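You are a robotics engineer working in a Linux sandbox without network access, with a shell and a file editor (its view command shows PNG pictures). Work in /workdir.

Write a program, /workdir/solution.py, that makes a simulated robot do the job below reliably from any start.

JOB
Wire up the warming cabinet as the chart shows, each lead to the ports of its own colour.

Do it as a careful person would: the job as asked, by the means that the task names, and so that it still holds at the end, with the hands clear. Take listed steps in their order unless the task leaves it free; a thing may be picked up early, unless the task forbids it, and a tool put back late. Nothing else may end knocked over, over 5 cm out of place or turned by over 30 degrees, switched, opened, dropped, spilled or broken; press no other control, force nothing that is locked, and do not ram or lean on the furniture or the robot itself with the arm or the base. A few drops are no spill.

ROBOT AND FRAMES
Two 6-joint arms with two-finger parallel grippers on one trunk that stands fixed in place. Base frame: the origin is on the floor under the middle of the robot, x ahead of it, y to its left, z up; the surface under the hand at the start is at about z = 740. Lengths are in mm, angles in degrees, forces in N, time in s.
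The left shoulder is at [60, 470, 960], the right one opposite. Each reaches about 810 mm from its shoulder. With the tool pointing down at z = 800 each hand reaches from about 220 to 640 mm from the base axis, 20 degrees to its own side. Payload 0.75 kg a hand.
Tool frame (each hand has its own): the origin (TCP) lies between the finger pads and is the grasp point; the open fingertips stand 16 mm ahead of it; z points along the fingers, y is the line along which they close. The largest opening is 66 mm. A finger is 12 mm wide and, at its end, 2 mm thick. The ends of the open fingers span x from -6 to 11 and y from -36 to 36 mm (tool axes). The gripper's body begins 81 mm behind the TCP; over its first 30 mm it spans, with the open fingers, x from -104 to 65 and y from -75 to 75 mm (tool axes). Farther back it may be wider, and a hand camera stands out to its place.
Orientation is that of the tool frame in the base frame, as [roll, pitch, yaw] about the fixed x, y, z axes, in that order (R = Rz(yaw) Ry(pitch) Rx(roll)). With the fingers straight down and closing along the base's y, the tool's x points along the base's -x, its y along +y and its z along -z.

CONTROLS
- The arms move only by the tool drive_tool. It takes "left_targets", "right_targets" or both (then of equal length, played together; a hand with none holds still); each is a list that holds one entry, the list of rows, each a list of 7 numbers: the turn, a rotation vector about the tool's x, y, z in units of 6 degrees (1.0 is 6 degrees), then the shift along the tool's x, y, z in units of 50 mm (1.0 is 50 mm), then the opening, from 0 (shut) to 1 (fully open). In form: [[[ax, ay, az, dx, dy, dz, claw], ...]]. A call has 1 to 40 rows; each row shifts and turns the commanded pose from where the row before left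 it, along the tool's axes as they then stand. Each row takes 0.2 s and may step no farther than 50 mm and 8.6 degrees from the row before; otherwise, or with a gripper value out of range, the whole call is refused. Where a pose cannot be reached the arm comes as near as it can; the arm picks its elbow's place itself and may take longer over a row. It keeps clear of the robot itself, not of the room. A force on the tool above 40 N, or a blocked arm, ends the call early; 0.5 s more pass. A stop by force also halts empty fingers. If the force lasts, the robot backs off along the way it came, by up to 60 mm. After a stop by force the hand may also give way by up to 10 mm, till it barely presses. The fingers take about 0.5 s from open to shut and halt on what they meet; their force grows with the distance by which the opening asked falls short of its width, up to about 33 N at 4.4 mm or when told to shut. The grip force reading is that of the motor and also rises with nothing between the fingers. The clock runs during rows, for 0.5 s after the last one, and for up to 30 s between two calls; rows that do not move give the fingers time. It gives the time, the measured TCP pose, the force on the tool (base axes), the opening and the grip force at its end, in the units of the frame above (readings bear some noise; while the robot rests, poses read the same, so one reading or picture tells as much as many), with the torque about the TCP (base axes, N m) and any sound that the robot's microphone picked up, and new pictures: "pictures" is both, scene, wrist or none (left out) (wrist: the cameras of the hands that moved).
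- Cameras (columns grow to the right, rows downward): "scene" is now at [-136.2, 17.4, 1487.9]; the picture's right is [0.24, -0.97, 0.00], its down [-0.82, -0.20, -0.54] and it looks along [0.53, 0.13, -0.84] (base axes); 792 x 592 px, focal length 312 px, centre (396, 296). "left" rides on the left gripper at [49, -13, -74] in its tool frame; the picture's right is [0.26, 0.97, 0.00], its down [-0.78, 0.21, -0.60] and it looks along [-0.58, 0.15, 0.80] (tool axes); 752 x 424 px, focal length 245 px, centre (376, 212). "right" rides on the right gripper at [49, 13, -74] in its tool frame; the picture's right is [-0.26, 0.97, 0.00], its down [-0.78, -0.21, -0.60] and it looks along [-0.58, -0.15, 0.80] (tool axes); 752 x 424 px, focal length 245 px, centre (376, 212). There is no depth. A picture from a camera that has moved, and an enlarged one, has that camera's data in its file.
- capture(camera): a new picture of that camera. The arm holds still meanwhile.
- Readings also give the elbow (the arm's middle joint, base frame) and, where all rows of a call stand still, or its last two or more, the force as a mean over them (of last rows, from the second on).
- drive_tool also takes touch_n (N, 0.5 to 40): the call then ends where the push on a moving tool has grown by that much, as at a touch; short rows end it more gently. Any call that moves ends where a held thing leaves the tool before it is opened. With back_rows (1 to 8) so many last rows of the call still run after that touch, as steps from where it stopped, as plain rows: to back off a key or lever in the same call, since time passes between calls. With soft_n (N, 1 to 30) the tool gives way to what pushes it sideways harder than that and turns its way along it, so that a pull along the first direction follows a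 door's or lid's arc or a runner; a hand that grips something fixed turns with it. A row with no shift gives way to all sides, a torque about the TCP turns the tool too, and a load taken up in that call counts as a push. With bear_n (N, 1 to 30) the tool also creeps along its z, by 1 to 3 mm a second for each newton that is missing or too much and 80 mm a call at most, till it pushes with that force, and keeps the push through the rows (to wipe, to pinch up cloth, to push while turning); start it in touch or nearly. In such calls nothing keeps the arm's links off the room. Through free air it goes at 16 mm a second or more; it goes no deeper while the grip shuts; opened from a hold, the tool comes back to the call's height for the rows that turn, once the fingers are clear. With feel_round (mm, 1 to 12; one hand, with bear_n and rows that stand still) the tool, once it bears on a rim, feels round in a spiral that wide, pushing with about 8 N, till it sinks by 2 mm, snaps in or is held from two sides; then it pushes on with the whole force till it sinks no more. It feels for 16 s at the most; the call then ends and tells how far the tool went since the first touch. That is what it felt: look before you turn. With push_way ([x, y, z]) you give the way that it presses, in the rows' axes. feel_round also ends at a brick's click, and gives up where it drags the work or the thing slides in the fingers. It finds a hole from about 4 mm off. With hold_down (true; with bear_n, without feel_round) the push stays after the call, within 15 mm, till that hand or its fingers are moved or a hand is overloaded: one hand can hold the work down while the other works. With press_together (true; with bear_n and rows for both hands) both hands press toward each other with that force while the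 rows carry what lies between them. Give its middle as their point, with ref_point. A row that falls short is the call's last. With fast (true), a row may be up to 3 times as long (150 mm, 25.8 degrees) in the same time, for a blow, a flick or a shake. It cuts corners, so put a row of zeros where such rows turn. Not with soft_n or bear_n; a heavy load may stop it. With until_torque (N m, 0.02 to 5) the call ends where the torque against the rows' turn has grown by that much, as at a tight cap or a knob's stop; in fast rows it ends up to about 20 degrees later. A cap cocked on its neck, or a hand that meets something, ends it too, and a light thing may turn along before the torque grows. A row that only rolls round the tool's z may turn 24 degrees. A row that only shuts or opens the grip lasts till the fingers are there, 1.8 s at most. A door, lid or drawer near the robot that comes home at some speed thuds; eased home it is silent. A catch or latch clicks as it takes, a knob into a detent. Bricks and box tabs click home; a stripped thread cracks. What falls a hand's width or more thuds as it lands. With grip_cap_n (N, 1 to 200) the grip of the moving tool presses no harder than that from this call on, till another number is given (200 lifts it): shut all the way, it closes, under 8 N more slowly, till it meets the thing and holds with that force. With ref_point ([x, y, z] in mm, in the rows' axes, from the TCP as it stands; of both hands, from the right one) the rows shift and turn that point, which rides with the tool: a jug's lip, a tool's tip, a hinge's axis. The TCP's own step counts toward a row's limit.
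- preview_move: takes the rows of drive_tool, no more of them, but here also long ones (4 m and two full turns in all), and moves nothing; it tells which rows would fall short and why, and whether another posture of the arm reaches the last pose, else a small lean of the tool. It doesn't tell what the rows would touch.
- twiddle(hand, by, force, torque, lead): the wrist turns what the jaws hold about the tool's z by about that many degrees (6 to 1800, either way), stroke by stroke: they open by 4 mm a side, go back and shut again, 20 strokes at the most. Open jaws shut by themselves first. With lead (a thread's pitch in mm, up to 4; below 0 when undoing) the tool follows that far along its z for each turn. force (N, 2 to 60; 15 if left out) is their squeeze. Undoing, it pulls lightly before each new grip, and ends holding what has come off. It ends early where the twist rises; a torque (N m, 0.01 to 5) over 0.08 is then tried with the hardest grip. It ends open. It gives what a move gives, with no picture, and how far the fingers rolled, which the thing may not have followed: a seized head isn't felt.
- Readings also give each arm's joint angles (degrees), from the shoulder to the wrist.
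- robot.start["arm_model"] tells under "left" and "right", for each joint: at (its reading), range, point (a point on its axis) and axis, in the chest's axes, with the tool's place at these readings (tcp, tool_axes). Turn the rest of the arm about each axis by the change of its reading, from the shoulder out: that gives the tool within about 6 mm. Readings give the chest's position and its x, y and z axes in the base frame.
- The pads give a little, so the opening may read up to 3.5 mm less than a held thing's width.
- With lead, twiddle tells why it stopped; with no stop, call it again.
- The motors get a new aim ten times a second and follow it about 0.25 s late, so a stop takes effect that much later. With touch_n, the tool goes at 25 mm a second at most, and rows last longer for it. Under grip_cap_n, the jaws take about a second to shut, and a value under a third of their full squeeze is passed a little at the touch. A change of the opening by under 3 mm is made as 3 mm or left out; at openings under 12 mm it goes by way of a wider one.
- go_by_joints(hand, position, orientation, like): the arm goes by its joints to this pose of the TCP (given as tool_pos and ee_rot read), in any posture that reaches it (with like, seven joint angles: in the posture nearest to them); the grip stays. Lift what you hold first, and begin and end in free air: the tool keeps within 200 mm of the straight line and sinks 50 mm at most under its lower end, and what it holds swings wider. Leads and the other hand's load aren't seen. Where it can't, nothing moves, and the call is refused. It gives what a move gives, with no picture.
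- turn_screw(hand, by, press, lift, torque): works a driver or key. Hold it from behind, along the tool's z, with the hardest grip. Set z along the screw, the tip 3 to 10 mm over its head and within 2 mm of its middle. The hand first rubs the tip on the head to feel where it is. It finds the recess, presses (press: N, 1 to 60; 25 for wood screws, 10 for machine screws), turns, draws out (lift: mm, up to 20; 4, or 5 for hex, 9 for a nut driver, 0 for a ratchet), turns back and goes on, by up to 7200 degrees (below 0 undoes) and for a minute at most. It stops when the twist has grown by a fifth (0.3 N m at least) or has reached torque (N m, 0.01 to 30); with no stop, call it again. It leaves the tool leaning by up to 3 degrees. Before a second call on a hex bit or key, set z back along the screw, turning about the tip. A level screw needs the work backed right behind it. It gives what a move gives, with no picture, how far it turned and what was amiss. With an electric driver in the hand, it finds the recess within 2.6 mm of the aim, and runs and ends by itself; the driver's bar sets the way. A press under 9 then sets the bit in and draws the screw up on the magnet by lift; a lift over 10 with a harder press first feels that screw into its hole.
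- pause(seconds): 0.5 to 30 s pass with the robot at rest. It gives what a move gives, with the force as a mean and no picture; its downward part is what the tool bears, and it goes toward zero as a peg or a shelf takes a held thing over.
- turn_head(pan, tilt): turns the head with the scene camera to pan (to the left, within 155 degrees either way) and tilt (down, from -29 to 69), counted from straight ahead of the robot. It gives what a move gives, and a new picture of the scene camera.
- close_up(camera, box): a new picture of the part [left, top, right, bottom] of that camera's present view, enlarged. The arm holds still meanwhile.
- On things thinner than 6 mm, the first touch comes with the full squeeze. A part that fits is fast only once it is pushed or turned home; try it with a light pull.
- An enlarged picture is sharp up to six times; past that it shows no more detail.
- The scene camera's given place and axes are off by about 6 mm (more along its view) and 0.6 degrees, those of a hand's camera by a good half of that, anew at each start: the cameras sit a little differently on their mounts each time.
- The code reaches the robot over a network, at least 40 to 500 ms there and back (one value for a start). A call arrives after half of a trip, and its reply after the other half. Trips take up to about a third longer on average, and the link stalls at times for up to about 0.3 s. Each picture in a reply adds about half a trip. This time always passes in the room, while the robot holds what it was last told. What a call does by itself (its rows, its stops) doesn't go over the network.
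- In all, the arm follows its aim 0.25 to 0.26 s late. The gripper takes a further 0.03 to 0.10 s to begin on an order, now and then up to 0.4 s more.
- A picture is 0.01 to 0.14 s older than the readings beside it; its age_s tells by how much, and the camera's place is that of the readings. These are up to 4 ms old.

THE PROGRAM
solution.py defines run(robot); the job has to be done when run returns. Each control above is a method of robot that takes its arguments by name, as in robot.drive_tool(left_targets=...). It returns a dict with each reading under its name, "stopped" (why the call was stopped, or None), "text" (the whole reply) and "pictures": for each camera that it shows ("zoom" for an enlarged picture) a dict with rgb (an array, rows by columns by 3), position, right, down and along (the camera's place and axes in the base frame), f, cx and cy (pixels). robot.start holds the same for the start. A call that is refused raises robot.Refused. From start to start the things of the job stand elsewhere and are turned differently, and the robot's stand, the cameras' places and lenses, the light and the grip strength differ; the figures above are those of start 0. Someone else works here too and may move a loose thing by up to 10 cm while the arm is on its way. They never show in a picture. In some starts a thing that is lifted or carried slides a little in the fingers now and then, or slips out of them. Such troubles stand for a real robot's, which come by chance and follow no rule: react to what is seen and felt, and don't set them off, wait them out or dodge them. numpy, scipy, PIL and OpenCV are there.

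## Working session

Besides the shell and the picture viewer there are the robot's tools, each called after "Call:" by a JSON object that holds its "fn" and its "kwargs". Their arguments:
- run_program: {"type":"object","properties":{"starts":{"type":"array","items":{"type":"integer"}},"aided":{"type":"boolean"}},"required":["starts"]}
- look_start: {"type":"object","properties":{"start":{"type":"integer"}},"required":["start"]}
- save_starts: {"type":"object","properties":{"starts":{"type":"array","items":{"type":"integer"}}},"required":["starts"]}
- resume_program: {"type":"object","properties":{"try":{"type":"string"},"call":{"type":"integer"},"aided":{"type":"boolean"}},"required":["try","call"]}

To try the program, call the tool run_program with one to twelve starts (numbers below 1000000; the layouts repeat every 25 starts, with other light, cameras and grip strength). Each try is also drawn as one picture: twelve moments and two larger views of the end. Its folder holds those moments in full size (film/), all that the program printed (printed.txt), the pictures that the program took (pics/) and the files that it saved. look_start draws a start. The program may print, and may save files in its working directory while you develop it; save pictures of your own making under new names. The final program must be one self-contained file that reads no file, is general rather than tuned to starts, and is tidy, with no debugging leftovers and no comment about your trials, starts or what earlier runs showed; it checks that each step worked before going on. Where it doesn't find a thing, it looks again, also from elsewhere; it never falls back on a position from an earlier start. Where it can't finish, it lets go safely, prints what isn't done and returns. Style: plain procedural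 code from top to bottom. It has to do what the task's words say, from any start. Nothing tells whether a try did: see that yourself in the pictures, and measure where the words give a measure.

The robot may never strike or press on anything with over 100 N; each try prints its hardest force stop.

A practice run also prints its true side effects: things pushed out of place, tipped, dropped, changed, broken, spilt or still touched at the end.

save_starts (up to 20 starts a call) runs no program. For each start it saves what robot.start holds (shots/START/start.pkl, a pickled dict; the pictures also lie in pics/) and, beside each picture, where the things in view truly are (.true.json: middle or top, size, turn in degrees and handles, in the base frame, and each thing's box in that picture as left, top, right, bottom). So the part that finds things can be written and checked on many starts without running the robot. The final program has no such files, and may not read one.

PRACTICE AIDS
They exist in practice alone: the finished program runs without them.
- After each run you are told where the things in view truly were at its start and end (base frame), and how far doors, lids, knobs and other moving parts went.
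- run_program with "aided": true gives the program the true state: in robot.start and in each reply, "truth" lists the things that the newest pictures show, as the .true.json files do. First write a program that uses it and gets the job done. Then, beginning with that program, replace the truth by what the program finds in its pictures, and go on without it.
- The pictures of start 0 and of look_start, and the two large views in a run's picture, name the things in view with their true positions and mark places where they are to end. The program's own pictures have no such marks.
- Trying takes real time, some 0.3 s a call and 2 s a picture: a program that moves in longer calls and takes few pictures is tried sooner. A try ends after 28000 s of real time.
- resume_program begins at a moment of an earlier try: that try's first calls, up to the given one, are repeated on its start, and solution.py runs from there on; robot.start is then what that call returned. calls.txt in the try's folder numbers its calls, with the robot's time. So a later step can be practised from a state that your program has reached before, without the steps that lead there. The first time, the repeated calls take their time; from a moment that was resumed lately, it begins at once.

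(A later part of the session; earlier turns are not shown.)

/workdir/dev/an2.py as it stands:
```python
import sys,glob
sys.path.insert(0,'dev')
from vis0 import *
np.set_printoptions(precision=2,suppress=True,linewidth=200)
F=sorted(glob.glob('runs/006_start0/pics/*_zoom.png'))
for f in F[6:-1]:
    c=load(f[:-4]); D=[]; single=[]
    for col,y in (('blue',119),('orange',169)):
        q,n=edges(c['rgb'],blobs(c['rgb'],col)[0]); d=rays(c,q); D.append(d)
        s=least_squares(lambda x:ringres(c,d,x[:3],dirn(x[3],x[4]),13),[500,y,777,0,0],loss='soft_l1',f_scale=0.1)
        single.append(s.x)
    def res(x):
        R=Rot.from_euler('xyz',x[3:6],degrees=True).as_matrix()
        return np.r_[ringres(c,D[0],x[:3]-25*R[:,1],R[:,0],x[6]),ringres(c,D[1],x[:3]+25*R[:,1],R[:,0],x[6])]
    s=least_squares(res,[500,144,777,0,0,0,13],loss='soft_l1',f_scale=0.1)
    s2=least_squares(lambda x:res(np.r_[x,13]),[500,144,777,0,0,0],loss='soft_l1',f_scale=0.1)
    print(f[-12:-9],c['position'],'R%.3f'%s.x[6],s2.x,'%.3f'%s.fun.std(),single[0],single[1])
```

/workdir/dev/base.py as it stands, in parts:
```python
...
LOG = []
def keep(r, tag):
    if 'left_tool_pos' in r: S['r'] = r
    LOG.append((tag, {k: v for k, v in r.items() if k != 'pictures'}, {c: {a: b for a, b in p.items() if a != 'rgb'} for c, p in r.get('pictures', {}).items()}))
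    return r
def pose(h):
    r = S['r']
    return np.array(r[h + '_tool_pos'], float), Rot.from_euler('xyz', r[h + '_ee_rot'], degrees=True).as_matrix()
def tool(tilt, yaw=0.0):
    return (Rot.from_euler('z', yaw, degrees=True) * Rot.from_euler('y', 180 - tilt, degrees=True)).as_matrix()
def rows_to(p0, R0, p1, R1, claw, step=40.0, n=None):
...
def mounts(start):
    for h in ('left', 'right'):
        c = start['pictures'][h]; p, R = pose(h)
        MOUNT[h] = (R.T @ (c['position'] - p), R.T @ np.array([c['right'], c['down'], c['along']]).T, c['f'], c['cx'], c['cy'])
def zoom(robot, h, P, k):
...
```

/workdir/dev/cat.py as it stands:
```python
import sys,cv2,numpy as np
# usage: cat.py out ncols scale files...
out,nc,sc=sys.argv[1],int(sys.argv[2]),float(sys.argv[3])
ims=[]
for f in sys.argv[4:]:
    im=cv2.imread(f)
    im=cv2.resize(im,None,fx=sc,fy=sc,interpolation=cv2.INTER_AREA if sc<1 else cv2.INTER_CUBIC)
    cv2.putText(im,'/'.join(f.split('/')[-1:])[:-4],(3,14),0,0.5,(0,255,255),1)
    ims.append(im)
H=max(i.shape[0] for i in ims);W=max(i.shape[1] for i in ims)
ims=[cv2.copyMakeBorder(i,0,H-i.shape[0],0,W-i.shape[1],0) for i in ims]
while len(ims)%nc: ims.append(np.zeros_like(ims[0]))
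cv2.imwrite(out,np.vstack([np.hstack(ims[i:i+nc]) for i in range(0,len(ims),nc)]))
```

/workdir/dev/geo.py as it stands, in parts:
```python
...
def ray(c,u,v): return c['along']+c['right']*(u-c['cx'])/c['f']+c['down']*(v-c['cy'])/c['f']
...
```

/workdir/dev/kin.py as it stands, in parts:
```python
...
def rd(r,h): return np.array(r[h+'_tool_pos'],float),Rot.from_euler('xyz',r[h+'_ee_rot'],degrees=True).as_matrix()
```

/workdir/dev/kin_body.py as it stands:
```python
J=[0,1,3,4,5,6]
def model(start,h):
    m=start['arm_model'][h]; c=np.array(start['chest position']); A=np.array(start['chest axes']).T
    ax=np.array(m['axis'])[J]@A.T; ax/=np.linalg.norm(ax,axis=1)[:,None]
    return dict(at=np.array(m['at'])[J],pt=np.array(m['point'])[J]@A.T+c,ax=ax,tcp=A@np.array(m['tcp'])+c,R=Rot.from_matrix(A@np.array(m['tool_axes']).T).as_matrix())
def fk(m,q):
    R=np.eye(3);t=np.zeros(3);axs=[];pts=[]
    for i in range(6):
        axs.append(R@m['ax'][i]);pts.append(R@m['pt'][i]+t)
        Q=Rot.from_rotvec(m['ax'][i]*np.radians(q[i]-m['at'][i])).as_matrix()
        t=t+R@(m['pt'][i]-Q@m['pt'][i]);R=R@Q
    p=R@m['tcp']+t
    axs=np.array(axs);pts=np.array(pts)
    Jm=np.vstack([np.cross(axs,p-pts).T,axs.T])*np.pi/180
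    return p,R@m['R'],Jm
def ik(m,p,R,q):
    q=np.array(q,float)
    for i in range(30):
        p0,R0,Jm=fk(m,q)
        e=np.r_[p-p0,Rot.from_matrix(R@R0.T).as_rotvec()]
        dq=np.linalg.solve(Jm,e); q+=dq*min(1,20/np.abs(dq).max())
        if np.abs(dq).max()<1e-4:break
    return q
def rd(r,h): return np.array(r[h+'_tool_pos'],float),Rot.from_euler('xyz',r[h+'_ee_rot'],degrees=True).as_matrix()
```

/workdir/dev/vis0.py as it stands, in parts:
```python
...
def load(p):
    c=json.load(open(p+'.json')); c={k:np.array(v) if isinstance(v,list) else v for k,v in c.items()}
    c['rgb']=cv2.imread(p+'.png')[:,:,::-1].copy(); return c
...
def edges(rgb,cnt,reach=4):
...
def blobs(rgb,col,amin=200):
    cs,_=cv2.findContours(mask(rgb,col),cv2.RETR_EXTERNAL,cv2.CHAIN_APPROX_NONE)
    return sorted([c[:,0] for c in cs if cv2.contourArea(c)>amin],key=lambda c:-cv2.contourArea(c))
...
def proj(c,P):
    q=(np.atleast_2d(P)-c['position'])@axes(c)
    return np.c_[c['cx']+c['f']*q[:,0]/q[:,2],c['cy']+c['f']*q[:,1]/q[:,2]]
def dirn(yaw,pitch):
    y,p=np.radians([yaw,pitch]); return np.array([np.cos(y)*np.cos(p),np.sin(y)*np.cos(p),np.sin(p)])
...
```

```bash
cd /workdir; cut -c1-420 runs/007_start0/printed.txt | head -32; sed -i "s#F=sorted(glob.glob('runs/006_start0/pics/\*_zoom.png'))#F=sorted(glob.glob(sys.argv[1]+'/pics/*_zoom.png'))#; s/F\[6:-1\]/F/; s/        q,n=edges(c\['rgb'\],blobs(c\['rgb'\],col)\[0\])/        q,n=edges(c['rgb'],min(blobs(c['rgb'],col),key=lambda b:np.linalg.norm(b.mean(0)-proj(c,[500,y,777]))))/" dev/an2.py; python3 dev/an2.py runs/007_start0;  python3 dev/an2.py runs/007_start25
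```

```text
gj 1.8 dp [ 1.8  2.5 -7. ] q [ 27.63  -8.59 102.96   0.05  87.46  27.56] lag [-0.24 -1.77  0.46 -0.03 -0.49 -0.23] tau [ 0.36 -0.29 -3.79  0.31 -1.94  0.01] 
t: 1.8
left_tool_pos: [336.5, 291.5, 1076.2]
left_ee_rot: [179.6, -0.5, 179.9]
left_wrist_force: [-2.2, 2.2, -3.7]
left_wrist_torque: [-0.15, -0.23, -0.02]
left_finger_gap: 65.9
left_finger_force: 0.0
{'stopped': None, 'text': 'every row is in reach', 'every row is in reach': '', 'pictures': {}}
gj 3.9 dp [-0.7  2.  -1.9] q [ 50.02  19.8   97.04 -19.04  52.49  60.42] lag [ 0.18 -0.25  0.16 -0.46 -0.67  0.33] tau [-0.11 -1.73 -1.32 -0.16 -0.05  0.03] 
gj 5.1 dp [-1.9 -0.1 -1.2] q [ 49.31  27.79  99.18 -22.25  42.69  64.36] lag [-0.14 -0.26  0.35 -0.51 -0.8   0.37] tau [ 0.24 -2.5  -2.16 -0.15 -0.43  0.04] 
pause 7.9 dp [-1.9  0.4 -3.3] q [ 49.33  27.92  99.5  -22.69  42.16  64.72] lag [-0.16 -0.39  0.02 -0.07 -0.27  0.  ] tau [ 0.04 -1.3  -0.54 -0.    0.14  0.03] 
gj 8.9 dp [-1.9  0.4 -3.3] q [ 49.33  27.92  99.5  -22.69  42.16  64.72] lag [-0.16 -0.39  0.02 -0.07 -0.27  0.  ] tau [-0.36 -1.73 -0.6  -0.12  0.26  0.05] 
gj 9.9 dp [-3.1  1.5 -4. ] q [ 49.16  28.03  99.45 -22.63  42.22  64.63] lag [-0.19 -0.3  -0.28 -0.02 -0.25 -0.21] tau [ 0.39 -1.23  0.36  0.15  0.69  0.03] 
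mv 10.9 dp [-3.   1.6 -4.1] q [ 49.14  28.04  99.46 -22.63  42.2   64.62] lag [-0.17 -0.31 -0.29 -0.02 -0.23 -0.2 ] tau [-0.16 -0.91  0.71  0.07  0.84  0.04] 
mv 12.9 dp [-3.   1.6 -4.1] q [ 49.14  28.04  99.46 -22.63  42.2   64.62] lag [-0.17 -0.31 -0.29 -0.02 -0.23 -0.2 ] tau [ 0.09 -0.57  0.83  0.16  0.78  0.06] 
mv 13.9 dp [ -0.79   4.41 -17.44] q [ 52.04  27.41 102.32 -20.25  45.05  67.82] lag [ 0.1  -2.37  0.14  0.62  0.15 -0.21] tau [ 0.4   0.81 -2.97 -0.31 -2.27 -0.07] 
mv 14.9 dp [-6.09  4.18 -9.08] q [ 50.83  27.3  101.5  -20.69  44.2   66.31] lag [-0.19 -0.76 -0.54 -0.44 -0.51 -0.19] tau [-0.4   0.73  2.74  0.29  1.67  0.08] 
mv 15.9 dp [-5.9  3.  -5.8] q [ 49.43  28.36 100.02 -22.31  42.74  64.67] lag [-0.29 -0.32 -0.56 -0.32 -0.54 -0.05] tau [-0.37 -0.12  2.76  0.36  1.9   0.11] 
mv 16.9 dp [-5.48  2.96 -5.5 ] q [ 48.84  28.87  99.38 -22.59  42.36  64.11] lag [-0.2  -0.34 -0.42 -0.54 -0.66  0.  ] tau [-0.35  0.57  3.47  0.44  2.15  0.11] 
mv 17.9 dp [-5.34  3.35 -5.9 ] q [ 48.29  29.38  98.95 -23.12  41.78  63.64] lag [-0.15 -0.35 -0.48 -0.51 -0.58 -0.03] tau [-0.65  0.42  2.92  0.33  1.87  0.13] 
mv 18.9 dp [-5.39  3.77 -5.99] q [ 47.75  29.82  98.57 -23.62  41.17  63.06] lag [-0.11 -0.28 -0.61 -0.51 -0.48  0.05] tau [-0.33  0.3   3.11  0.44  1.99  0.12] 
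mv 19.9 dp [-4.92  2.71 -5.58] q [ 47.34  30.37  97.93 -24.34  40.65  62.75] lag [-0.2  -0.33 -0.47 -0.29 -0.45 -0.13] tau [0.08 0.28 2.5  0.41 1.57 0.07] 
mv 20.9 dp [-4.85  2.83 -5.83] q [ 47.09  30.61  97.68 -24.4   40.5   62.47] lag [-0.15 -0.37 -0.42 -0.43 -0.51 -0.05] tau [0.22 0.54 3.62 0.52 2.11 0.04] 
mv 21.9 dp [-4.47  2.34 -5.39] q [ 46.91  30.69  97.68 -24.87  39.86  62.41] lag [-0.17 -0.25 -0.62 -0.16 -0.07 -0.19] tau [-0.35 -0.45  1.48  0.22  1.22  0.1 ] 
mv 22.9 dp [-4.69  3.03 -5.94] q [ 46.67  30.97  97.4  -24.94  39.93  62.15] lag [-0.13 -0.33 -0.54 -0.29 -0.33 -0.14] tau [-0.19 -0.15  2.74  0.23  1.73 -0.02] 
mv 23.9 dp [ -1.8   4.5 -19.2] q [ 49.02  30.4   99.52 -23.13  41.72  64.82] lag [ 0.12 -2.36 -0.06  0.5   0.48 -0.2 ] tau [ 0.51  1.04 -2.66 -0.26 -2.14 -0.07] 
mv 25.0 dp [ -3.67   4.83 -19.06] q [ 49.4   30.02  99.85 -22.38  42.41  64.77] lag [ 0.04 -2.29 -0.09  0.05  0.08  0.15] tau [ 0.34  1.32 -2.05 -0.19 -1.79 -0.06] 
mv 26.1 dp [ -3.83   4.43 -19.62] q [ 49.7   29.83 100.08 -21.9   42.69  65.17] lag [ 0.04 -2.39 -0.02 -0.13  0.11  0.05] tau [ 0.24  1.07 -2.02 -0.19 -1.74 -0.04] 
mv 27.1 dp [ -3.28   4.21 -18.47] q [ 50.01  29.34 100.55 -21.87  42.71  65.44] lag [ 0.03 -2.2  -0.19  0.14  0.39  0.08] tau [ 0.21  0.75 -3.   -0.31 -2.21 -0.05] 
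mv 28.1 dp [ -8.4   5.  -17.6] q [ 49.52  29.36  99.94 -22.33  42.55  64.9 ] lag [-0.35 -1.83 -0.42 -0.43 -0.66 -0.18] tau [0.28 2.27 1.95 0.48 0.62 0.1 ] 
mv 30.0 dp [ -5.6   3.8 -22.8] q [45.61 26.67 87.94 -4.29 64.45 47.26] lag [-0.31 -2.04 -1.28  0.41  0.82 -0.47] tau [ 0.27  2.56  1.34  0.11 -0.22  0.01] 
030 [333.4 132.7 866.8] R13.096 [495.22 151.22 776.02   0.6    3.37   3.05] 0.027 [495.67 126.32 776.23   3.03  -2.57] [492.8  175.85 776.89   2.98  -2.41]
032 [341.5 131.4 948. ] R13.109 [488.11 146.28 776.86   0.14   3.93   2.03] 0.042 [488.11 121.39 777.82   1.96  -3.44] [486.64 170.82 778.74 119.47 -76.34]
035 [295.1 130.3 824.5] R13.112 [504.52 156.84 782.74   0.19   2.44   3.98] 0.031 [293.82 143.14 822.95 -76.27  96.94] [501.24 181.35 783.1    3.86   0.04]
037 [324.3 224.3 867. ] R13.101 [496.04 151.78 773.7    0.59   3.41   3.13] 0.035 [496.76 127.22 773.77   2.69  -2.8 ] [494.21 176.85 774.22   2.8   -2.91]
040 [340.6  45.5 875.5] R13.114 [492.   149.97 777.56   0.46   3.06   2.62] 0.036 [492.64 124.77 777.66   2.79  -2.51] [490.14 174.26 778.21 182.95   2.53]
042 [253.7 134.4 861.7] R13.117 [498.66 158.19 776.57   0.91   3.28   3.53] 0.037 [498.61 133.28 776.7    3.48  -1.7 ] [495.13 182.69 777.64   3.47  -1.35]
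044 [389.8 130.8 946.8] R13.100 [487.94 142.8  779.96   0.26 183.88   1.61] 0.040 [ 399.73  132.23  955.06  -76.63 -186.28] [ 402.14  128.93  950.44   57.8  -233.88]
047 [312.7 337.8 887.5] R13.127 [493.14 144.44 775.56  -1.08   3.76   1.95] 0.041 [494.06 119.47 775.99   1.49  -3.48] [492.09 169.54 775.2    1.6   -3.45]
049 [330.5 -55.8 886.8] R13.140 [487.57 148.69 778.12   0.39   3.14   2.09] 0.043 [488.41 123.66 778.     2.38  -2.83] [341.36 -61.86 890.59  91.25  58.92]
052 [205.6 131.3 935.2] R13.110 [494.91 161.02 773.7    2.8   54.24   6.75] 0.038 [494.18 136.11 774.03   3.35  -2.22] [491.14 185.47 775.46  23.94 -54.63]
054 [336.1 132.6 876.6] R13.098 [495.   151.35 775.95   0.58   3.32   3.03] 0.029 [495.42 126.45 776.24   2.98  -2.58] [492.62 175.98 776.87   2.96  -2.5 ]
029 [333.6 133.5 866.7] R13.105 [496.64 151.66 778.94   0.81   3.38   3.47] 0.032 [497.18 126.79 779.07   3.32  -2.4 ] [493.92 176.25 779.93   3.32  -2.35]
031 [342.9 132.9 947. ] R13.110 [489.97 146.78 779.4    0.32   4.     2.33] 0.050 [490.14 121.9  780.19   2.23  -3.51] [487.71 171.39 780.97   2.28  -3.44]
034 [296.5 133.2 824.3] R13.121 [504.62 157.53 785.86   0.32   2.63   4.21] 0.031 [289.02 124.46 818.24 -46.34  10.88] [297.56 138.35 836.19  56.58 157.65]
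036 [324.3 225.  866.7] R13.104 [497.29 151.61 776.48   0.65   3.34   3.59] 0.036 [498.08 127.14 776.57   3.23  -2.71] [495.35 176.65 776.96   3.16  -2.86]
038 [341.   46.2 876.3] R13.142 [492.87 150.78 780.78   0.72   3.15   3.05] 0.033 [493.64 125.57 780.8    3.29  -2.48] [490.55 174.79 781.72   3.38  -2.47]
041 [253.4 131.9 862.5] R13.131 [498.99 159.03 779.65   1.13   3.5    3.88] 0.042 [257.06 140.46 871.57 -13.03 169.81] [495.06 183.44 780.87   3.73  -1.36]
043 [390.1 132.7 946.1] R13.102 [490.08 142.82 782.32   0.06   3.97   1.96] 0.040 [490.41 117.94 783.13   1.9   -3.64] [488.42 167.49 783.66   1.9   -3.63]
045 [311.7 338.  888.1] R13.140 [494.53 145.25 778.44  -1.     3.6    2.49] 0.042 [495.8  120.16 778.78   1.94  -3.32] [493.21 170.37 778.13   2.14  -3.28]
048 [330.5 -54.9 886.7] R13.176 [487.29 149.63 781.32   0.61   3.29   2.62] 0.050 [488.94 124.38 781.22 283.13  28.89] [340.7  -61.8  890.86  78.84  49.08]
050 [205.8 130.9 934.9] R13.132 [494.87 162.74 777.01   1.15   3.31   3.69] 0.046 [213.23 138.19 942.69 197.42  49.98] [490.56 187.1  778.99   3.43  -2.09]
052 [335.5 131.2 876.2] R13.100 [496.1  151.29 778.84   0.76   3.36   3.43] 0.031 [496.69 126.4  779.03   3.35  -2.54] [493.47 175.89 779.85   3.3   -2.49]
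```

```bash
cd /workdir; cat >> dev/vis0.py <<'E'
ANG=np.linspace(0,2*np.pi,64,endpoint=False)
def solid(C,a,prof):
    u=np.cross([0,0,1.],a);u/=np.linalg.norm(u);v=np.cross(a,u)
    ring=np.cos(ANG)[:,None]*u+np.sin(ANG)[:,None]*v
    return np.vstack([C+s*a+r*ring for s,r in prof])
def hull(c,P):
    uv=proj(c,P); i=cv2.convexHull(uv.astype(np.float32),returnPoints=False)[:,0]
    return uv[i]
def hullres(H,q):
    e=np.roll(H,-1,0)-H; n=np.c_[e[:,1],-e[:,0]]; n/=np.linalg.norm(n,axis=1)[:,None]+1e-12
    return (q@n.T-(n*H).sum(1)).max(1)
def plugprof(L=30,ch=1.2,R=7): return [(-L/2,R-ch),(-L/2+ch,R),(L/2-ch,R),(L/2,R-ch)]
def robust(res,x0,scales=(8,2,0.6)):
    x=np.array(x0,float)
    for s in scales: x=least_squares(res,x,loss='cauchy',f_scale=s,diff_step=None,max_nfev=30).x
    return x
E
cat > dev/an3.py <<'E'
import sys,glob
sys.path.insert(0,'dev')
from vis0 import *
np.set_printoptions(precision=2,suppress=True,linewidth=200)
out=[]
for f in ('014','016'):
    c=load(f'runs/006_start0/pics/{f}_zoom')
    b=min(blobs(c['rgb'],'orange',3000),key=lambda b:np.linalg.norm(b.mean(0)-proj(c,[414,233,747])))
    q,n=edges(c['rgb'],b)
    for L in (28,30,32):
        res=lambda x:hullres(hull(c,solid(x[:3],dirn(x[3],x[4]),plugprof(L,x[5]))),q)
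        x=robust(res,[414,233,747,-15,0,1.2]); r=res(x)
        print(f,L,x,np.median(abs(r)),(abs(r)<1).mean())
        if L==30: X=x
    im=cv2.resize(c['rgb'][:,:,::-1],None,fx=3,fy=3,interpolation=cv2.INTER_CUBIC)
    for prof in (plugprof(30,X[5]),[(15,2.75),(25,2.75)],[(-15,4.2),(-25,2.8)]):
        cv2.polylines(im,[(hull(c,solid(X[:3],dirn(X[3],X[4]),prof))*3*16-8).astype(np.int32)],True,(255,255,0),1,cv2.LINE_AA,4)
    out.append(im[150:1050,1000:1700])
cv2.imwrite('dev/a.png',np.hstack(out))
# ring thickness
for f in sorted(glob.glob('runs/007_start0/pics/*_zoom.png'))[:6]:
    c=load(f[:-4]);Q=[]
    for col,y in (('blue',119),('orange',169)):
        Q.append(edges(c['rgb'],min(blobs(c['rgb'],col),key=lambda b:np.linalg.norm(b.mean(0)-proj(c,[500,y,777]))))[0])
    def res(x):
        R=Rot.from_euler('xyz',x[3:6],degrees=True).as_matrix(); pr=[(0,x[6]),(x[7],x[6])]
        return np.r_[hullres(hull(c,solid(x[:3]-25*R[:,1],R[:,0],pr)),Q[0]),hullres(hull(c,solid(x[:3]+25*R[:,1],R[:,0],pr)),Q[1])]
    x=robust(res,[495,150,777,0,3,3,13,.5]);print(x,res(x).std())
c=load('runs/006_start0/pics/106_zoom')
import geo
for u,v in [(1046,949),(1082,938),(1017,1245),(1230,1195),(1075,995),(1150,1080),(1030,1100)]:
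    d=geo.ray(c,u-752,v-848);P=c['position']+d*(143.2-8-c['position'][1])/d[1];print(P-[399.6,143.2,895])
E
python3 dev/an3.py
```

```text
014 28 [416.13 243.02 745.52 -11.24  -1.9    0.  ] 0.16822115118407055 0.7931034482758621
014 30 [416.38 243.02 745.25 -10.89  -4.01   0.62] 0.1712503334115354 0.8174442190669371
014 32 [416.38 243.02 745.25 -10.88  -4.04   1.62] 0.17212962226369655 0.8174442190669371
016 28 [385.61 232.82 771.52 -89.01 -32.86  -0.  ] 10.529458319319712 0.0914396887159533
016 30 [419.82 243.67 746.23 -10.68  -2.41   0.83] 0.17505660681788981 0.7645914396887159
016 32 [431.33 243.93 736.11 -10.68  -2.41  -0.91] 0.17505661615300028 0.7645914396887159
[495.44 151.24 775.88   0.63   2.49   3.1   13.11  -0.  ] 0.10117050155593134
[488.31 146.3  776.62   0.15   3.41   2.04  13.12   0.  ] 0.1070445675147741
[504.95 156.88 782.62   0.22   0.1    4.13  13.12  -0.  ] 0.1052173680592149
[496.17 151.67 773.55   0.6    2.45   3.11  13.05   0.31] 0.11249991586751355
[492.52 150.33 777.18   0.57   2.39   2.81  13.09   0.11] 0.10679608266963171
[499.13 158.22 776.4    0.94   1.39   3.6   13.12  -0.08] 0.10498725802017354
[ 14.8  -8.  -16.4]
[  5.   -8.  -16.8]
[44.7 -8.  63.7]
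[-19.3  -8.   61.2]
[10.3 -8.  -3.1]
[-4.2 -8.  23.8]
[29.4 -8.  21.9]
```

View /workdir/dev/a.png

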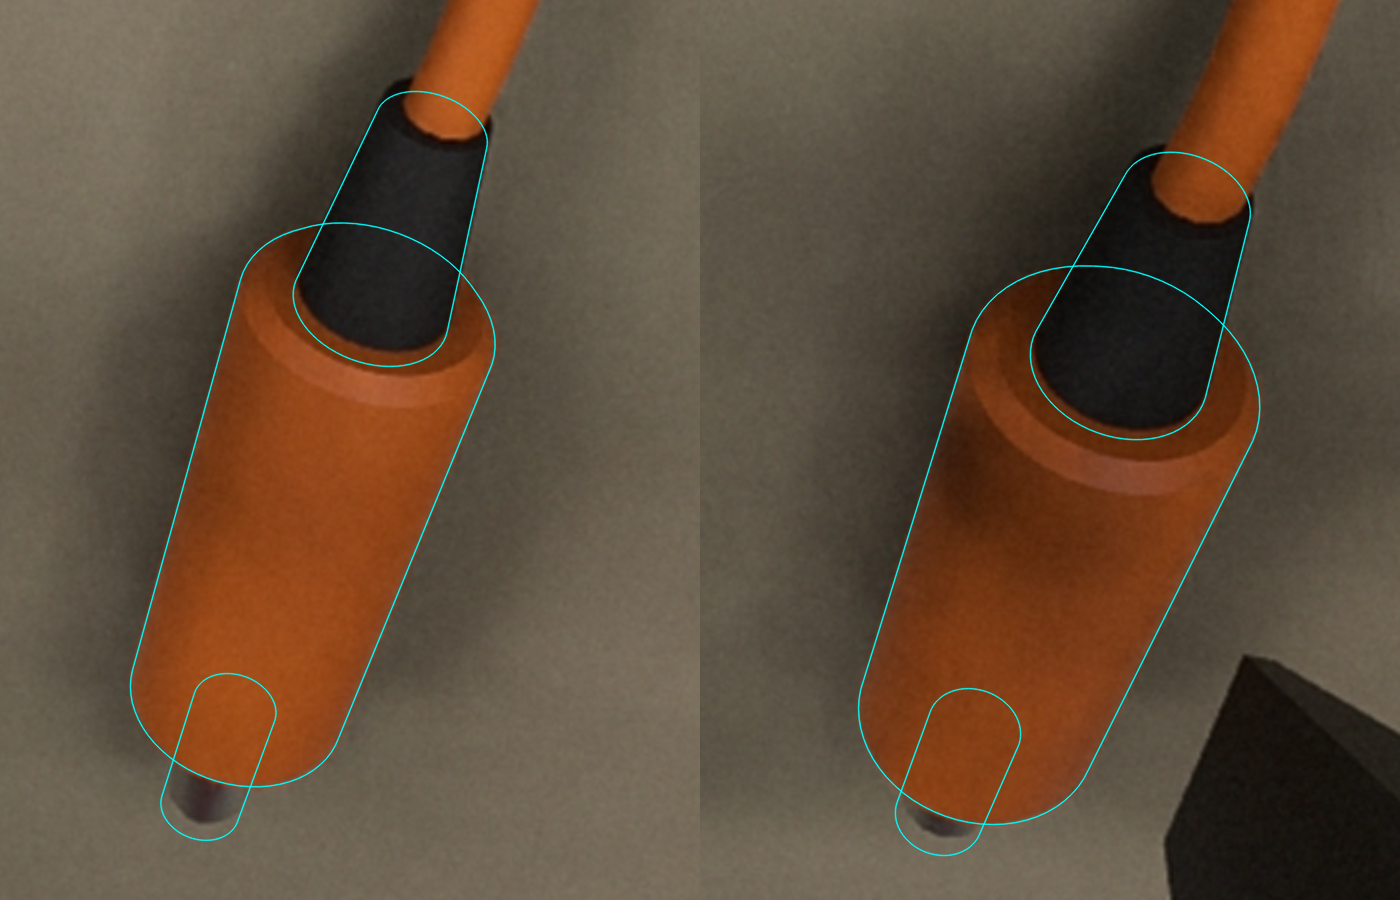

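```bash
cd /workdir; cat > dev/t4.py <<'E'
def both(robot, pl, Rl, pr, Rr, claw=1):
    n = 8
    a = rows_to(*pose('left'), np.array(pl, float), Rl, claw, n=n); b = rows_to(*pose('right'), np.array(pr, float), Rr, claw, n=n)
    keep(robot.drive_tool(left_targets=[a], right_targets=[b]), 'both')
def run(robot):
    keep(robot.start, 'start'); mounts(robot.start)
    both(robot, [330, 200, 930], tool(-5), [330, -200, 930], tool(-5))
    for h in ('left', 'right'):
        p, R = pose(h); zoom(robot, h, p + R @ [0, 0, 10], 3)
    both(robot, [330, 200, 930], tool(-5), [330, -200, 930], tool(-5), 0.25)
    for h in ('left', 'right'):
        p, R = pose(h); zoom(robot, h, p + R @ [0, 0, 10], 3)
    both(robot, [320, 460, 1050], tool(0), [320, -460, 1050], tool(0))
    c = keep(robot.turn_head(pan=0, tilt=52), 'head')['pictures']['scene']
    k = 1250 / c['f']; w, hh = c['cx'] / k, c['cy'] / k
    for y in (330, 0, -330):
        q = np.array([c['right'], c['down'], c['along']]) @ (np.array([400, y, 750]) - c['position'])
        u, v = c['cx'] + c['f'] * q[0] / q[2], c['cy'] + c['f'] * q[1] / q[2]
        keep(robot.close_up(camera='scene', box=[u - w, v - hh, u + w, v + hh]), 'zoom')
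    pickle.dump(LOG, open('log.pkl', 'wb'))
E
cat dev/base.py dev/kin_body.py dev/t4.py > solution.py
```

```text
(no output)
```

Call:
{"fn": "run_program", "kwargs": {"starts": [0,1,2,3,4,5]}}

```text
start 0: the program ran to its end; ended at 12 s after 11 calls; force stops 0; side effects: none; picture: runs/008_start0/film.png
truly, at the start (base frame, mm): red lead middle [343.0, 389.0, 743.0]; red plug middle [434.0, 474.0, 747.0], turned -87.0 degrees; red plug middle [442.0, 314.0, 747.0], turned -87.0 degrees; orange lead middle [257.0, 52.0, 742.0]; orange plug middle [414.0, 233.0, 747.0], turned -105.0 degrees; orange plug middle [306.0, -183.0, 747.0], turned -105.0 degrees; blue lead middle [288.0, -25.0, 743.0]; blue plug middle [374.0, 134.0, 747.0], turned -88.0 degrees; blue plug middle [388.0, -186.0, 747.0], turned -88.0 degrees; green lead middle [390.0, -30.0, 749.0]; green plug middle [432.0, 64.0, 747.0], turned -87.0 degrees
truly, at the end (base frame, mm): red lead middle [343.0, 389.0, 743.0]; red plug middle [434.0, 474.0, 747.0], turned -87.0 degrees; red plug middle [442.0, 314.0, 747.0], turned -87.0 degrees; orange lead middle [257.0, 52.0, 742.0]; orange plug middle [414.0, 233.0, 747.0], turned -105.0 degrees; orange plug middle [306.0, -183.0, 747.0], turned -105.0 degrees; blue lead middle [288.0, -25.0, 743.0]; blue plug middle [374.0, 134.0, 747.0], turned -88.0 degrees; blue plug middle [388.0, -186.0, 747.0], turned -88.0 degrees; green lead middle [390.0, -30.0, 749.0]; green plug middle [432.0, 64.0, 747.0], turned -87.0 degrees

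start 1: the program ran to its end; ended at 11 s after 11 calls; force stops 0; side effects: none; picture: runs/008_start1/film.png
truly, at the start (base frame, mm): red lead middle [252.0, 317.0, 744.0]; red plug middle [375.0, 332.0, 747.0], turned -123.0 degrees; red plug middle [289.0, 198.0, 747.0], turned -122.0 degrees; orange lead middle [236.0, 19.0, 742.0]; orange plug middle [306.0, 248.0, 747.0], turned -82.0 degrees; orange plug middle [381.0, -177.0, 747.0], turned -84.0 degrees; blue lead middle [262.0, -24.0, 744.0]; blue plug middle [375.0, 106.0, 747.0], turned -109.0 degrees; blue plug middle [332.0, -196.0, 747.0], turned -98.0 degrees; green lead middle [334.0, -85.0, 749.0]; green plug middle [364.0, 7.0, 747.0], turned -87.0 degrees
truly, at the end (base frame, mm): red lead middle [252.0, 317.0, 744.0]; red plug middle [375.0, 332.0, 747.0], turned -123.0 degrees; red plug middle [289.0, 198.0, 747.0], turned -122.0 degrees; orange lead middle [236.0, 19.0, 742.0]; orange plug middle [306.0, 248.0, 747.0], turned -82.0 degrees; orange plug middle [381.0, -177.0, 747.0], turned -84.0 degrees; blue lead middle [262.0, -24.0, 744.0]; blue plug middle [375.0, 106.0, 747.0], turned -109.0 degrees; blue plug middle [332.0, -196.0, 747.0], turned -98.0 degrees; green lead middle [334.0, -85.0, 749.0]; green plug middle [364.0, 7.0, 747.0], turned -87.0 degrees

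start 2: the program ran to its end; ended at 9 s after 11 calls; force stops 0; side effects: none; picture: runs/008_start2/film.png
truly, at the start (base frame, mm): red lead middle [236.0, 257.0, 744.0]; red plug middle [334.0, 333.0, 747.0], turned -91.0 degrees; red plug middle [328.0, 175.0, 747.0], turned -92.0 degrees; orange lead middle [235.0, 3.0, 743.0]; orange plug middle [362.0, 209.0, 747.0], turned -96.0 degrees; orange plug middle [320.0, -219.0, 747.0], turned -94.0 degrees; blue lead middle [260.0, -154.0, 743.0]; blue plug middle [312.0, 23.0, 747.0], turned -77.0 degrees; blue plug middle [387.0, -289.0, 747.0], turned -77.0 degrees; green lead middle [341.0, -112.0, 749.0]; green plug middle [384.0, -14.0, 747.0], turned -94.0 degrees
truly, at the end (base frame, mm): red lead middle [236.0, 257.0, 744.0]; red plug middle [334.0, 333.0, 747.0], turned -91.0 degrees; red plug middle [328.0, 175.0, 747.0], turned -92.0 degrees; orange lead middle [235.0, 3.0, 743.0]; orange plug middle [362.0, 209.0, 747.0], turned -96.0 degrees; orange plug middle [320.0, -219.0, 747.0], turned -94.0 degrees; blue lead middle [260.0, -154.0, 743.0]; blue plug middle [312.0, 23.0, 747.0], turned -77.0 degrees; blue plug middle [387.0, -289.0, 747.0], turned -77.0 degrees; green lead middle [341.0, -112.0, 749.0]; green plug middle [384.0, -14.0, 747.0], turned -94.0 degrees

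start 3: the program ran to its end; ended at 11 s after 11 calls; force stops 0; side effects: none; picture: runs/008_start3/film.png
truly, at the start (base frame, mm): red lead middle [323.0, 305.0, 743.0]; red plug middle [414.0, 390.0, 747.0], turned -87.0 degrees; red plug middle [422.0, 230.0, 747.0], turned -87.0 degrees; orange lead middle [313.0, -87.0, 742.0]; orange plug middle [420.0, 129.0, 747.0], turned -89.0 degrees; orange plug middle [411.0, -297.0, 747.0], turned -86.0 degrees; blue lead middle [284.0, -88.0, 744.0]; blue plug middle [341.0, 89.0, 747.0], turned -77.0 degrees; blue plug middle [408.0, -224.0, 747.0], turned -77.0 degrees; green lead middle [387.0, -37.0, 749.0]; green plug middle [413.0, 75.0, 747.0], turned -93.0 degrees
truly, at the end (base frame, mm): red lead middle [323.0, 305.0, 743.0]; red plug middle [414.0, 390.0, 747.0], turned -87.0 degrees; red plug middle [422.0, 230.0, 747.0], turned -87.0 degrees; orange lead middle [313.0, -87.0, 742.0]; orange plug middle [420.0, 129.0, 747.0], turned -89.0 degrees; orange plug middle [411.0, -297.0, 747.0], turned -86.0 degrees; blue lead middle [284.0, -88.0, 744.0]; blue plug middle [341.0, 89.0, 747.0], turned -77.0 degrees; blue plug middle [408.0, -224.0, 747.0], turned -77.0 degrees; green lead middle [387.0, -37.0, 749.0]; green plug middle [413.0, 75.0, 747.0], turned -93.0 degrees

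start 4: the program ran to its end; ended at 8 s after 11 calls; force stops 0; side effects: none; picture: runs/008_start4/film.png
truly, at the start (base frame, mm): red lead middle [300.0, 232.0, 743.0]; red plug middle [392.0, 316.0, 747.0], turned -88.0 degrees; red plug middle [398.0, 156.0, 747.0], turned -88.0 degrees; orange lead middle [272.0, -80.0, 742.0]; orange plug middle [425.0, 106.0, 747.0], turned -103.0 degrees; orange plug middle [328.0, -313.0, 747.0], turned -103.0 degrees; blue lead middle [306.0, -155.0, 743.0]; blue plug middle [360.0, 22.0, 747.0], turned -77.0 degrees; blue plug middle [433.0, -290.0, 747.0], turned -77.0 degrees; green lead middle [390.0, -112.0, 749.0]; green plug middle [431.0, -17.0, 747.0], turned -97.0 degrees
truly, at the end (base frame, mm): red lead middle [300.0, 232.0, 743.0]; red plug middle [392.0, 316.0, 747.0], turned -88.0 degrees; red plug middle [398.0, 156.0, 747.0], turned -88.0 degrees; orange lead middle [272.0, -80.0, 742.0]; orange plug middle [425.0, 106.0, 747.0], turned -103.0 degrees; orange plug middle [328.0, -313.0, 747.0], turned -103.0 degrees; blue lead middle [306.0, -155.0, 743.0]; blue plug middle [360.0, 22.0, 747.0], turned -77.0 degrees; blue plug middle [433.0, -290.0, 747.0], turned -77.0 degrees; green lead middle [390.0, -112.0, 749.0]; green plug middle [431.0, -17.0, 747.0], turned -97.0 degrees

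start 5: the program ran to its end; ended at 9 s after 11 calls; force stops 0; side effects: none; picture: runs/008_start5/film.png
truly, at the start (base frame, mm): red lead middle [350.0, 295.0, 743.0]; red plug middle [440.0, 380.0, 747.0], turned -87.0 degrees; red plug middle [449.0, 220.0, 747.0], turned -87.0 degrees; orange lead middle [285.0, -60.0, 743.0]; orange plug middle [389.0, 157.0, 747.0], turned -86.0 degrees; orange plug middle [401.0, -271.0, 747.0], turned -89.0 degrees; blue lead middle [277.0, -31.0, 743.0]; blue plug middle [404.0, 102.0, 747.0], turned -105.0 degrees; blue plug middle [332.0, -209.0, 747.0], turned -105.0 degrees; green lead middle [385.0, -66.0, 749.0]; green plug middle [416.0, 40.0, 747.0], turned -85.0 degrees
truly, at the end (base frame, mm): red lead middle [350.0, 295.0, 743.0]; red plug middle [440.0, 380.0, 747.0], turned -87.0 degrees; red plug middle [449.0, 220.0, 747.0], turned -87.0 degrees; orange lead middle [285.0, -60.0, 743.0]; orange plug middle [389.0, 157.0, 747.0], turned -86.0 degrees; orange plug middle [401.0, -271.0, 747.0], turned -89.0 degrees; blue lead middle [277.0, -31.0, 743.0]; blue plug middle [404.0, 102.0, 747.0], turned -105.0 degrees; blue plug middle [332.0, -209.0, 747.0], turned -105.0 degrees; green lead middle [385.0, -66.0, 749.0]; green plug middle [416.0, 40.0, 747.0], turned -85.0 degrees
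```

```bash
cd /workdir; A=($(ls runs/008_start1/pics/*zoom.png)); B=($(ls runs/008_start4/pics/*zoom.png)); python3 dev/cat.py dev/a.png 3 0.62 ${A[0]} ${A[1]} ${A[2]} ${B[0]} ${B[1]} ${B[3]} ${A[4]} ${A[5]} ${A[6]}
```

```text
(no output)
```

View /workdir/dev/a.png

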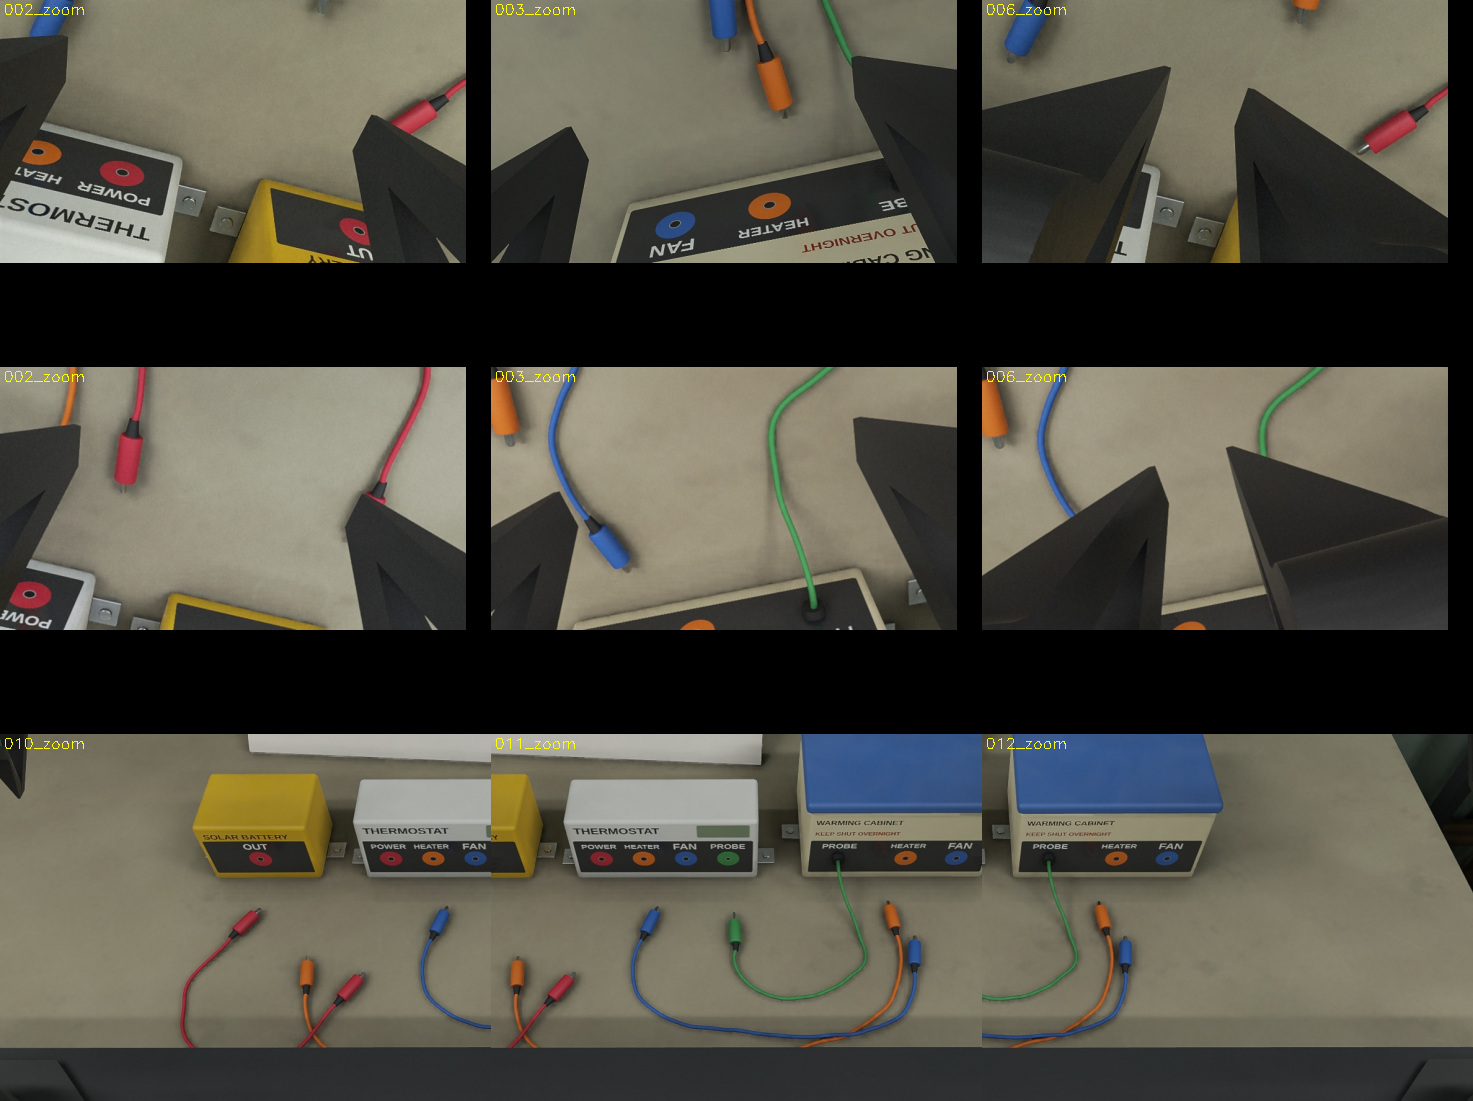

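```bash
cd /workdir; cat > dev/an4.py <<'E'
import sys,glob,pickle
sys.path.insert(0,'dev')
from vis0 import *
from kin import rd
np.set_printoptions(precision=2,suppress=True,linewidth=200)
def wedge(g,s,w):
    wx,t0,sp,sm,so,si,dz=w; H=22
    z=16+dz*(66-g)/50
    return np.array([[x,s*(g/2+y),zz] for x,y,zz in [(wx,0,z),(-wx,0,z),(wx,t0,z),(-wx,t0,z),(wx+sp*H,si*H,z-H),(-wx-sm*H,si*H,z-H),(wx+sp*H,t0+so*H,z-H),(-wx-sm*H,t0+so*H,z-H)]])
data=[]
for s in range(6):
    L=pickle.load(open(f'runs/008_start{s}/log.pkl','rb'));F=sorted(glob.glob(f'runs/008_start{s}/pics/*zoom.png'))
    B=[l[1] for l in L if l[0]=='both']
    for k in range(4):
        h=['left','right'][k%2];r=B[k//2];p,R=rd(r,h);c=load(F[k][:-4])
        c['position']=R.T@(c['position']-p)
        for a in('right','down','along'):c[a]=R.T@c[a]
        g=r[h+'_finger_gap']
        v=cv2.GaussianBlur(c['rgb'],(0,0),1).max(2)
        thr=0.55*np.median(v[:100,250:500])
        cs,_=cv2.findContours((v<thr).astype(np.uint8),cv2.RETR_EXTERNAL,cv2.CHAIN_APPROX_NONE)
        q=np.vstack([edges(c['rgb'],b[:,0])[0] for b in cs if cv2.contourArea(b)>3000])
        Q=[]
        for sg in(-1,1):
            tip=proj(c,[5,sg*g/2,16])[0]
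            near=q[np.linalg.norm(q-tip,axis=1)<130]
            Q.append(near[::2])
        data.append((s*2+k%2,c,g,Q))
def res1(d,t,w):
    i,c,g,Q=d;return np.concatenate([hullres(hull(c,wedge(g,sg,w)+t),q) for sg,q in zip((-1,1),Q)])
w=np.array([4.5,2,.3,.35,.4,0,0]);T=np.zeros((12,3))
for i in range(12):
    T[i]=robust(lambda t:np.concatenate([res1(d,t,w) for d in data if d[0]==i]),[0,0,0],(20,6,3))
def res(x): return np.concatenate([res1(d,x[7+3*d[0]:10+3*d[0]],x[:7]) for d in data])
x=robust(res,np.r_[w,T.ravel()],(3,1,0.5));w=x[:7];T=x[7:].reshape(-1,3)
print(np.array2string(w,precision=3),'mean',T.mean(0));r=res(x);print(np.median(abs(r)),(abs(r)<1).mean())
for i in range(12):
    print(T[i],[robust(lambda t:res1(d,t,w),[0,0,0],(20,6,2,.7))-T[i] for d in data if d[0]==i])
out=[]
for d in data[:4]:
    im=d[1]['rgb'][:,:,::-1].copy()
    for sg in(-1,1):cv2.polylines(im,[(hull(d[1],wedge(d[2],sg,w)+T[d[0]])*16-8).astype(np.int32)],True,(255,255,0),1,cv2.LINE_AA,4)
    out.append(im)
cv2.imwrite('dev/a.png',np.vstack([np.hstack(out[:2]),np.hstack(out[2:])]))
E
python3 dev/an4.py
```

```text
[ 5.089  1.612  0.168  0.348  0.524  0.096 -0.402] mean [ 2.98 -1.41  1.45]
0.8184204382913549 0.5393939393939394
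[ 5.5  -3.31 -1.09] [array([ 0.14, -0.07,  0.24]), array([-0.17,  0.04,  0.24])]
[ 1.29 -2.43  5.72] [array([ 0.53, -0.23, -1.44]), array([ 0.58,  0.3 , -1.28])]
[ 3.92 -3.56 -0.02] [array([-0.68, -0.38,  1.44]), array([-0.23,  0.09,  0.63])]
[-0.01 -3.25  2.89] [array([-0.5 , -1.27,  2.55]), array([-1.19, -0.25,  2.97])]
[ 8.33 -4.85 -6.07] [array([ 0.1 ,  0.15, -0.57]), array([ 0.4 , -0.17, -0.9 ])]
[ 2.24 -0.68  1.38] [array([-0.01,  0.03, -0.04]), array([-0.53, -0.23,  1.61])]
[2.8  1.11 5.63] [array([ 0.34,  0.15, -0.79]), array([-0.03, -0.02, -0.06])]
[ 5.28  2.18 -2.05] [array([ 0.34, -0.4 , -1.68]), array([-0.05, -0.02,  0.24])]
[-1.98 -1.89  5.07] [array([-0.04, -0.04,  0.19]), array([-0.54,  0.24,  0.95])]
[ 2.27 -3.93  1.51] [array([0.03, 0.02, 0.06]), array([-0.46, -0.14,  0.21])]
[ 5.58  0.51 -0.84] [array([-0.27, -0.11,  0.4 ]), array([-0.12,  0.07,  0.42])]
[0.53 3.16 5.26] [array([-0.15, -0.18,  0.44]), array([-0.7 ,  0.06,  1.1 ])]
```

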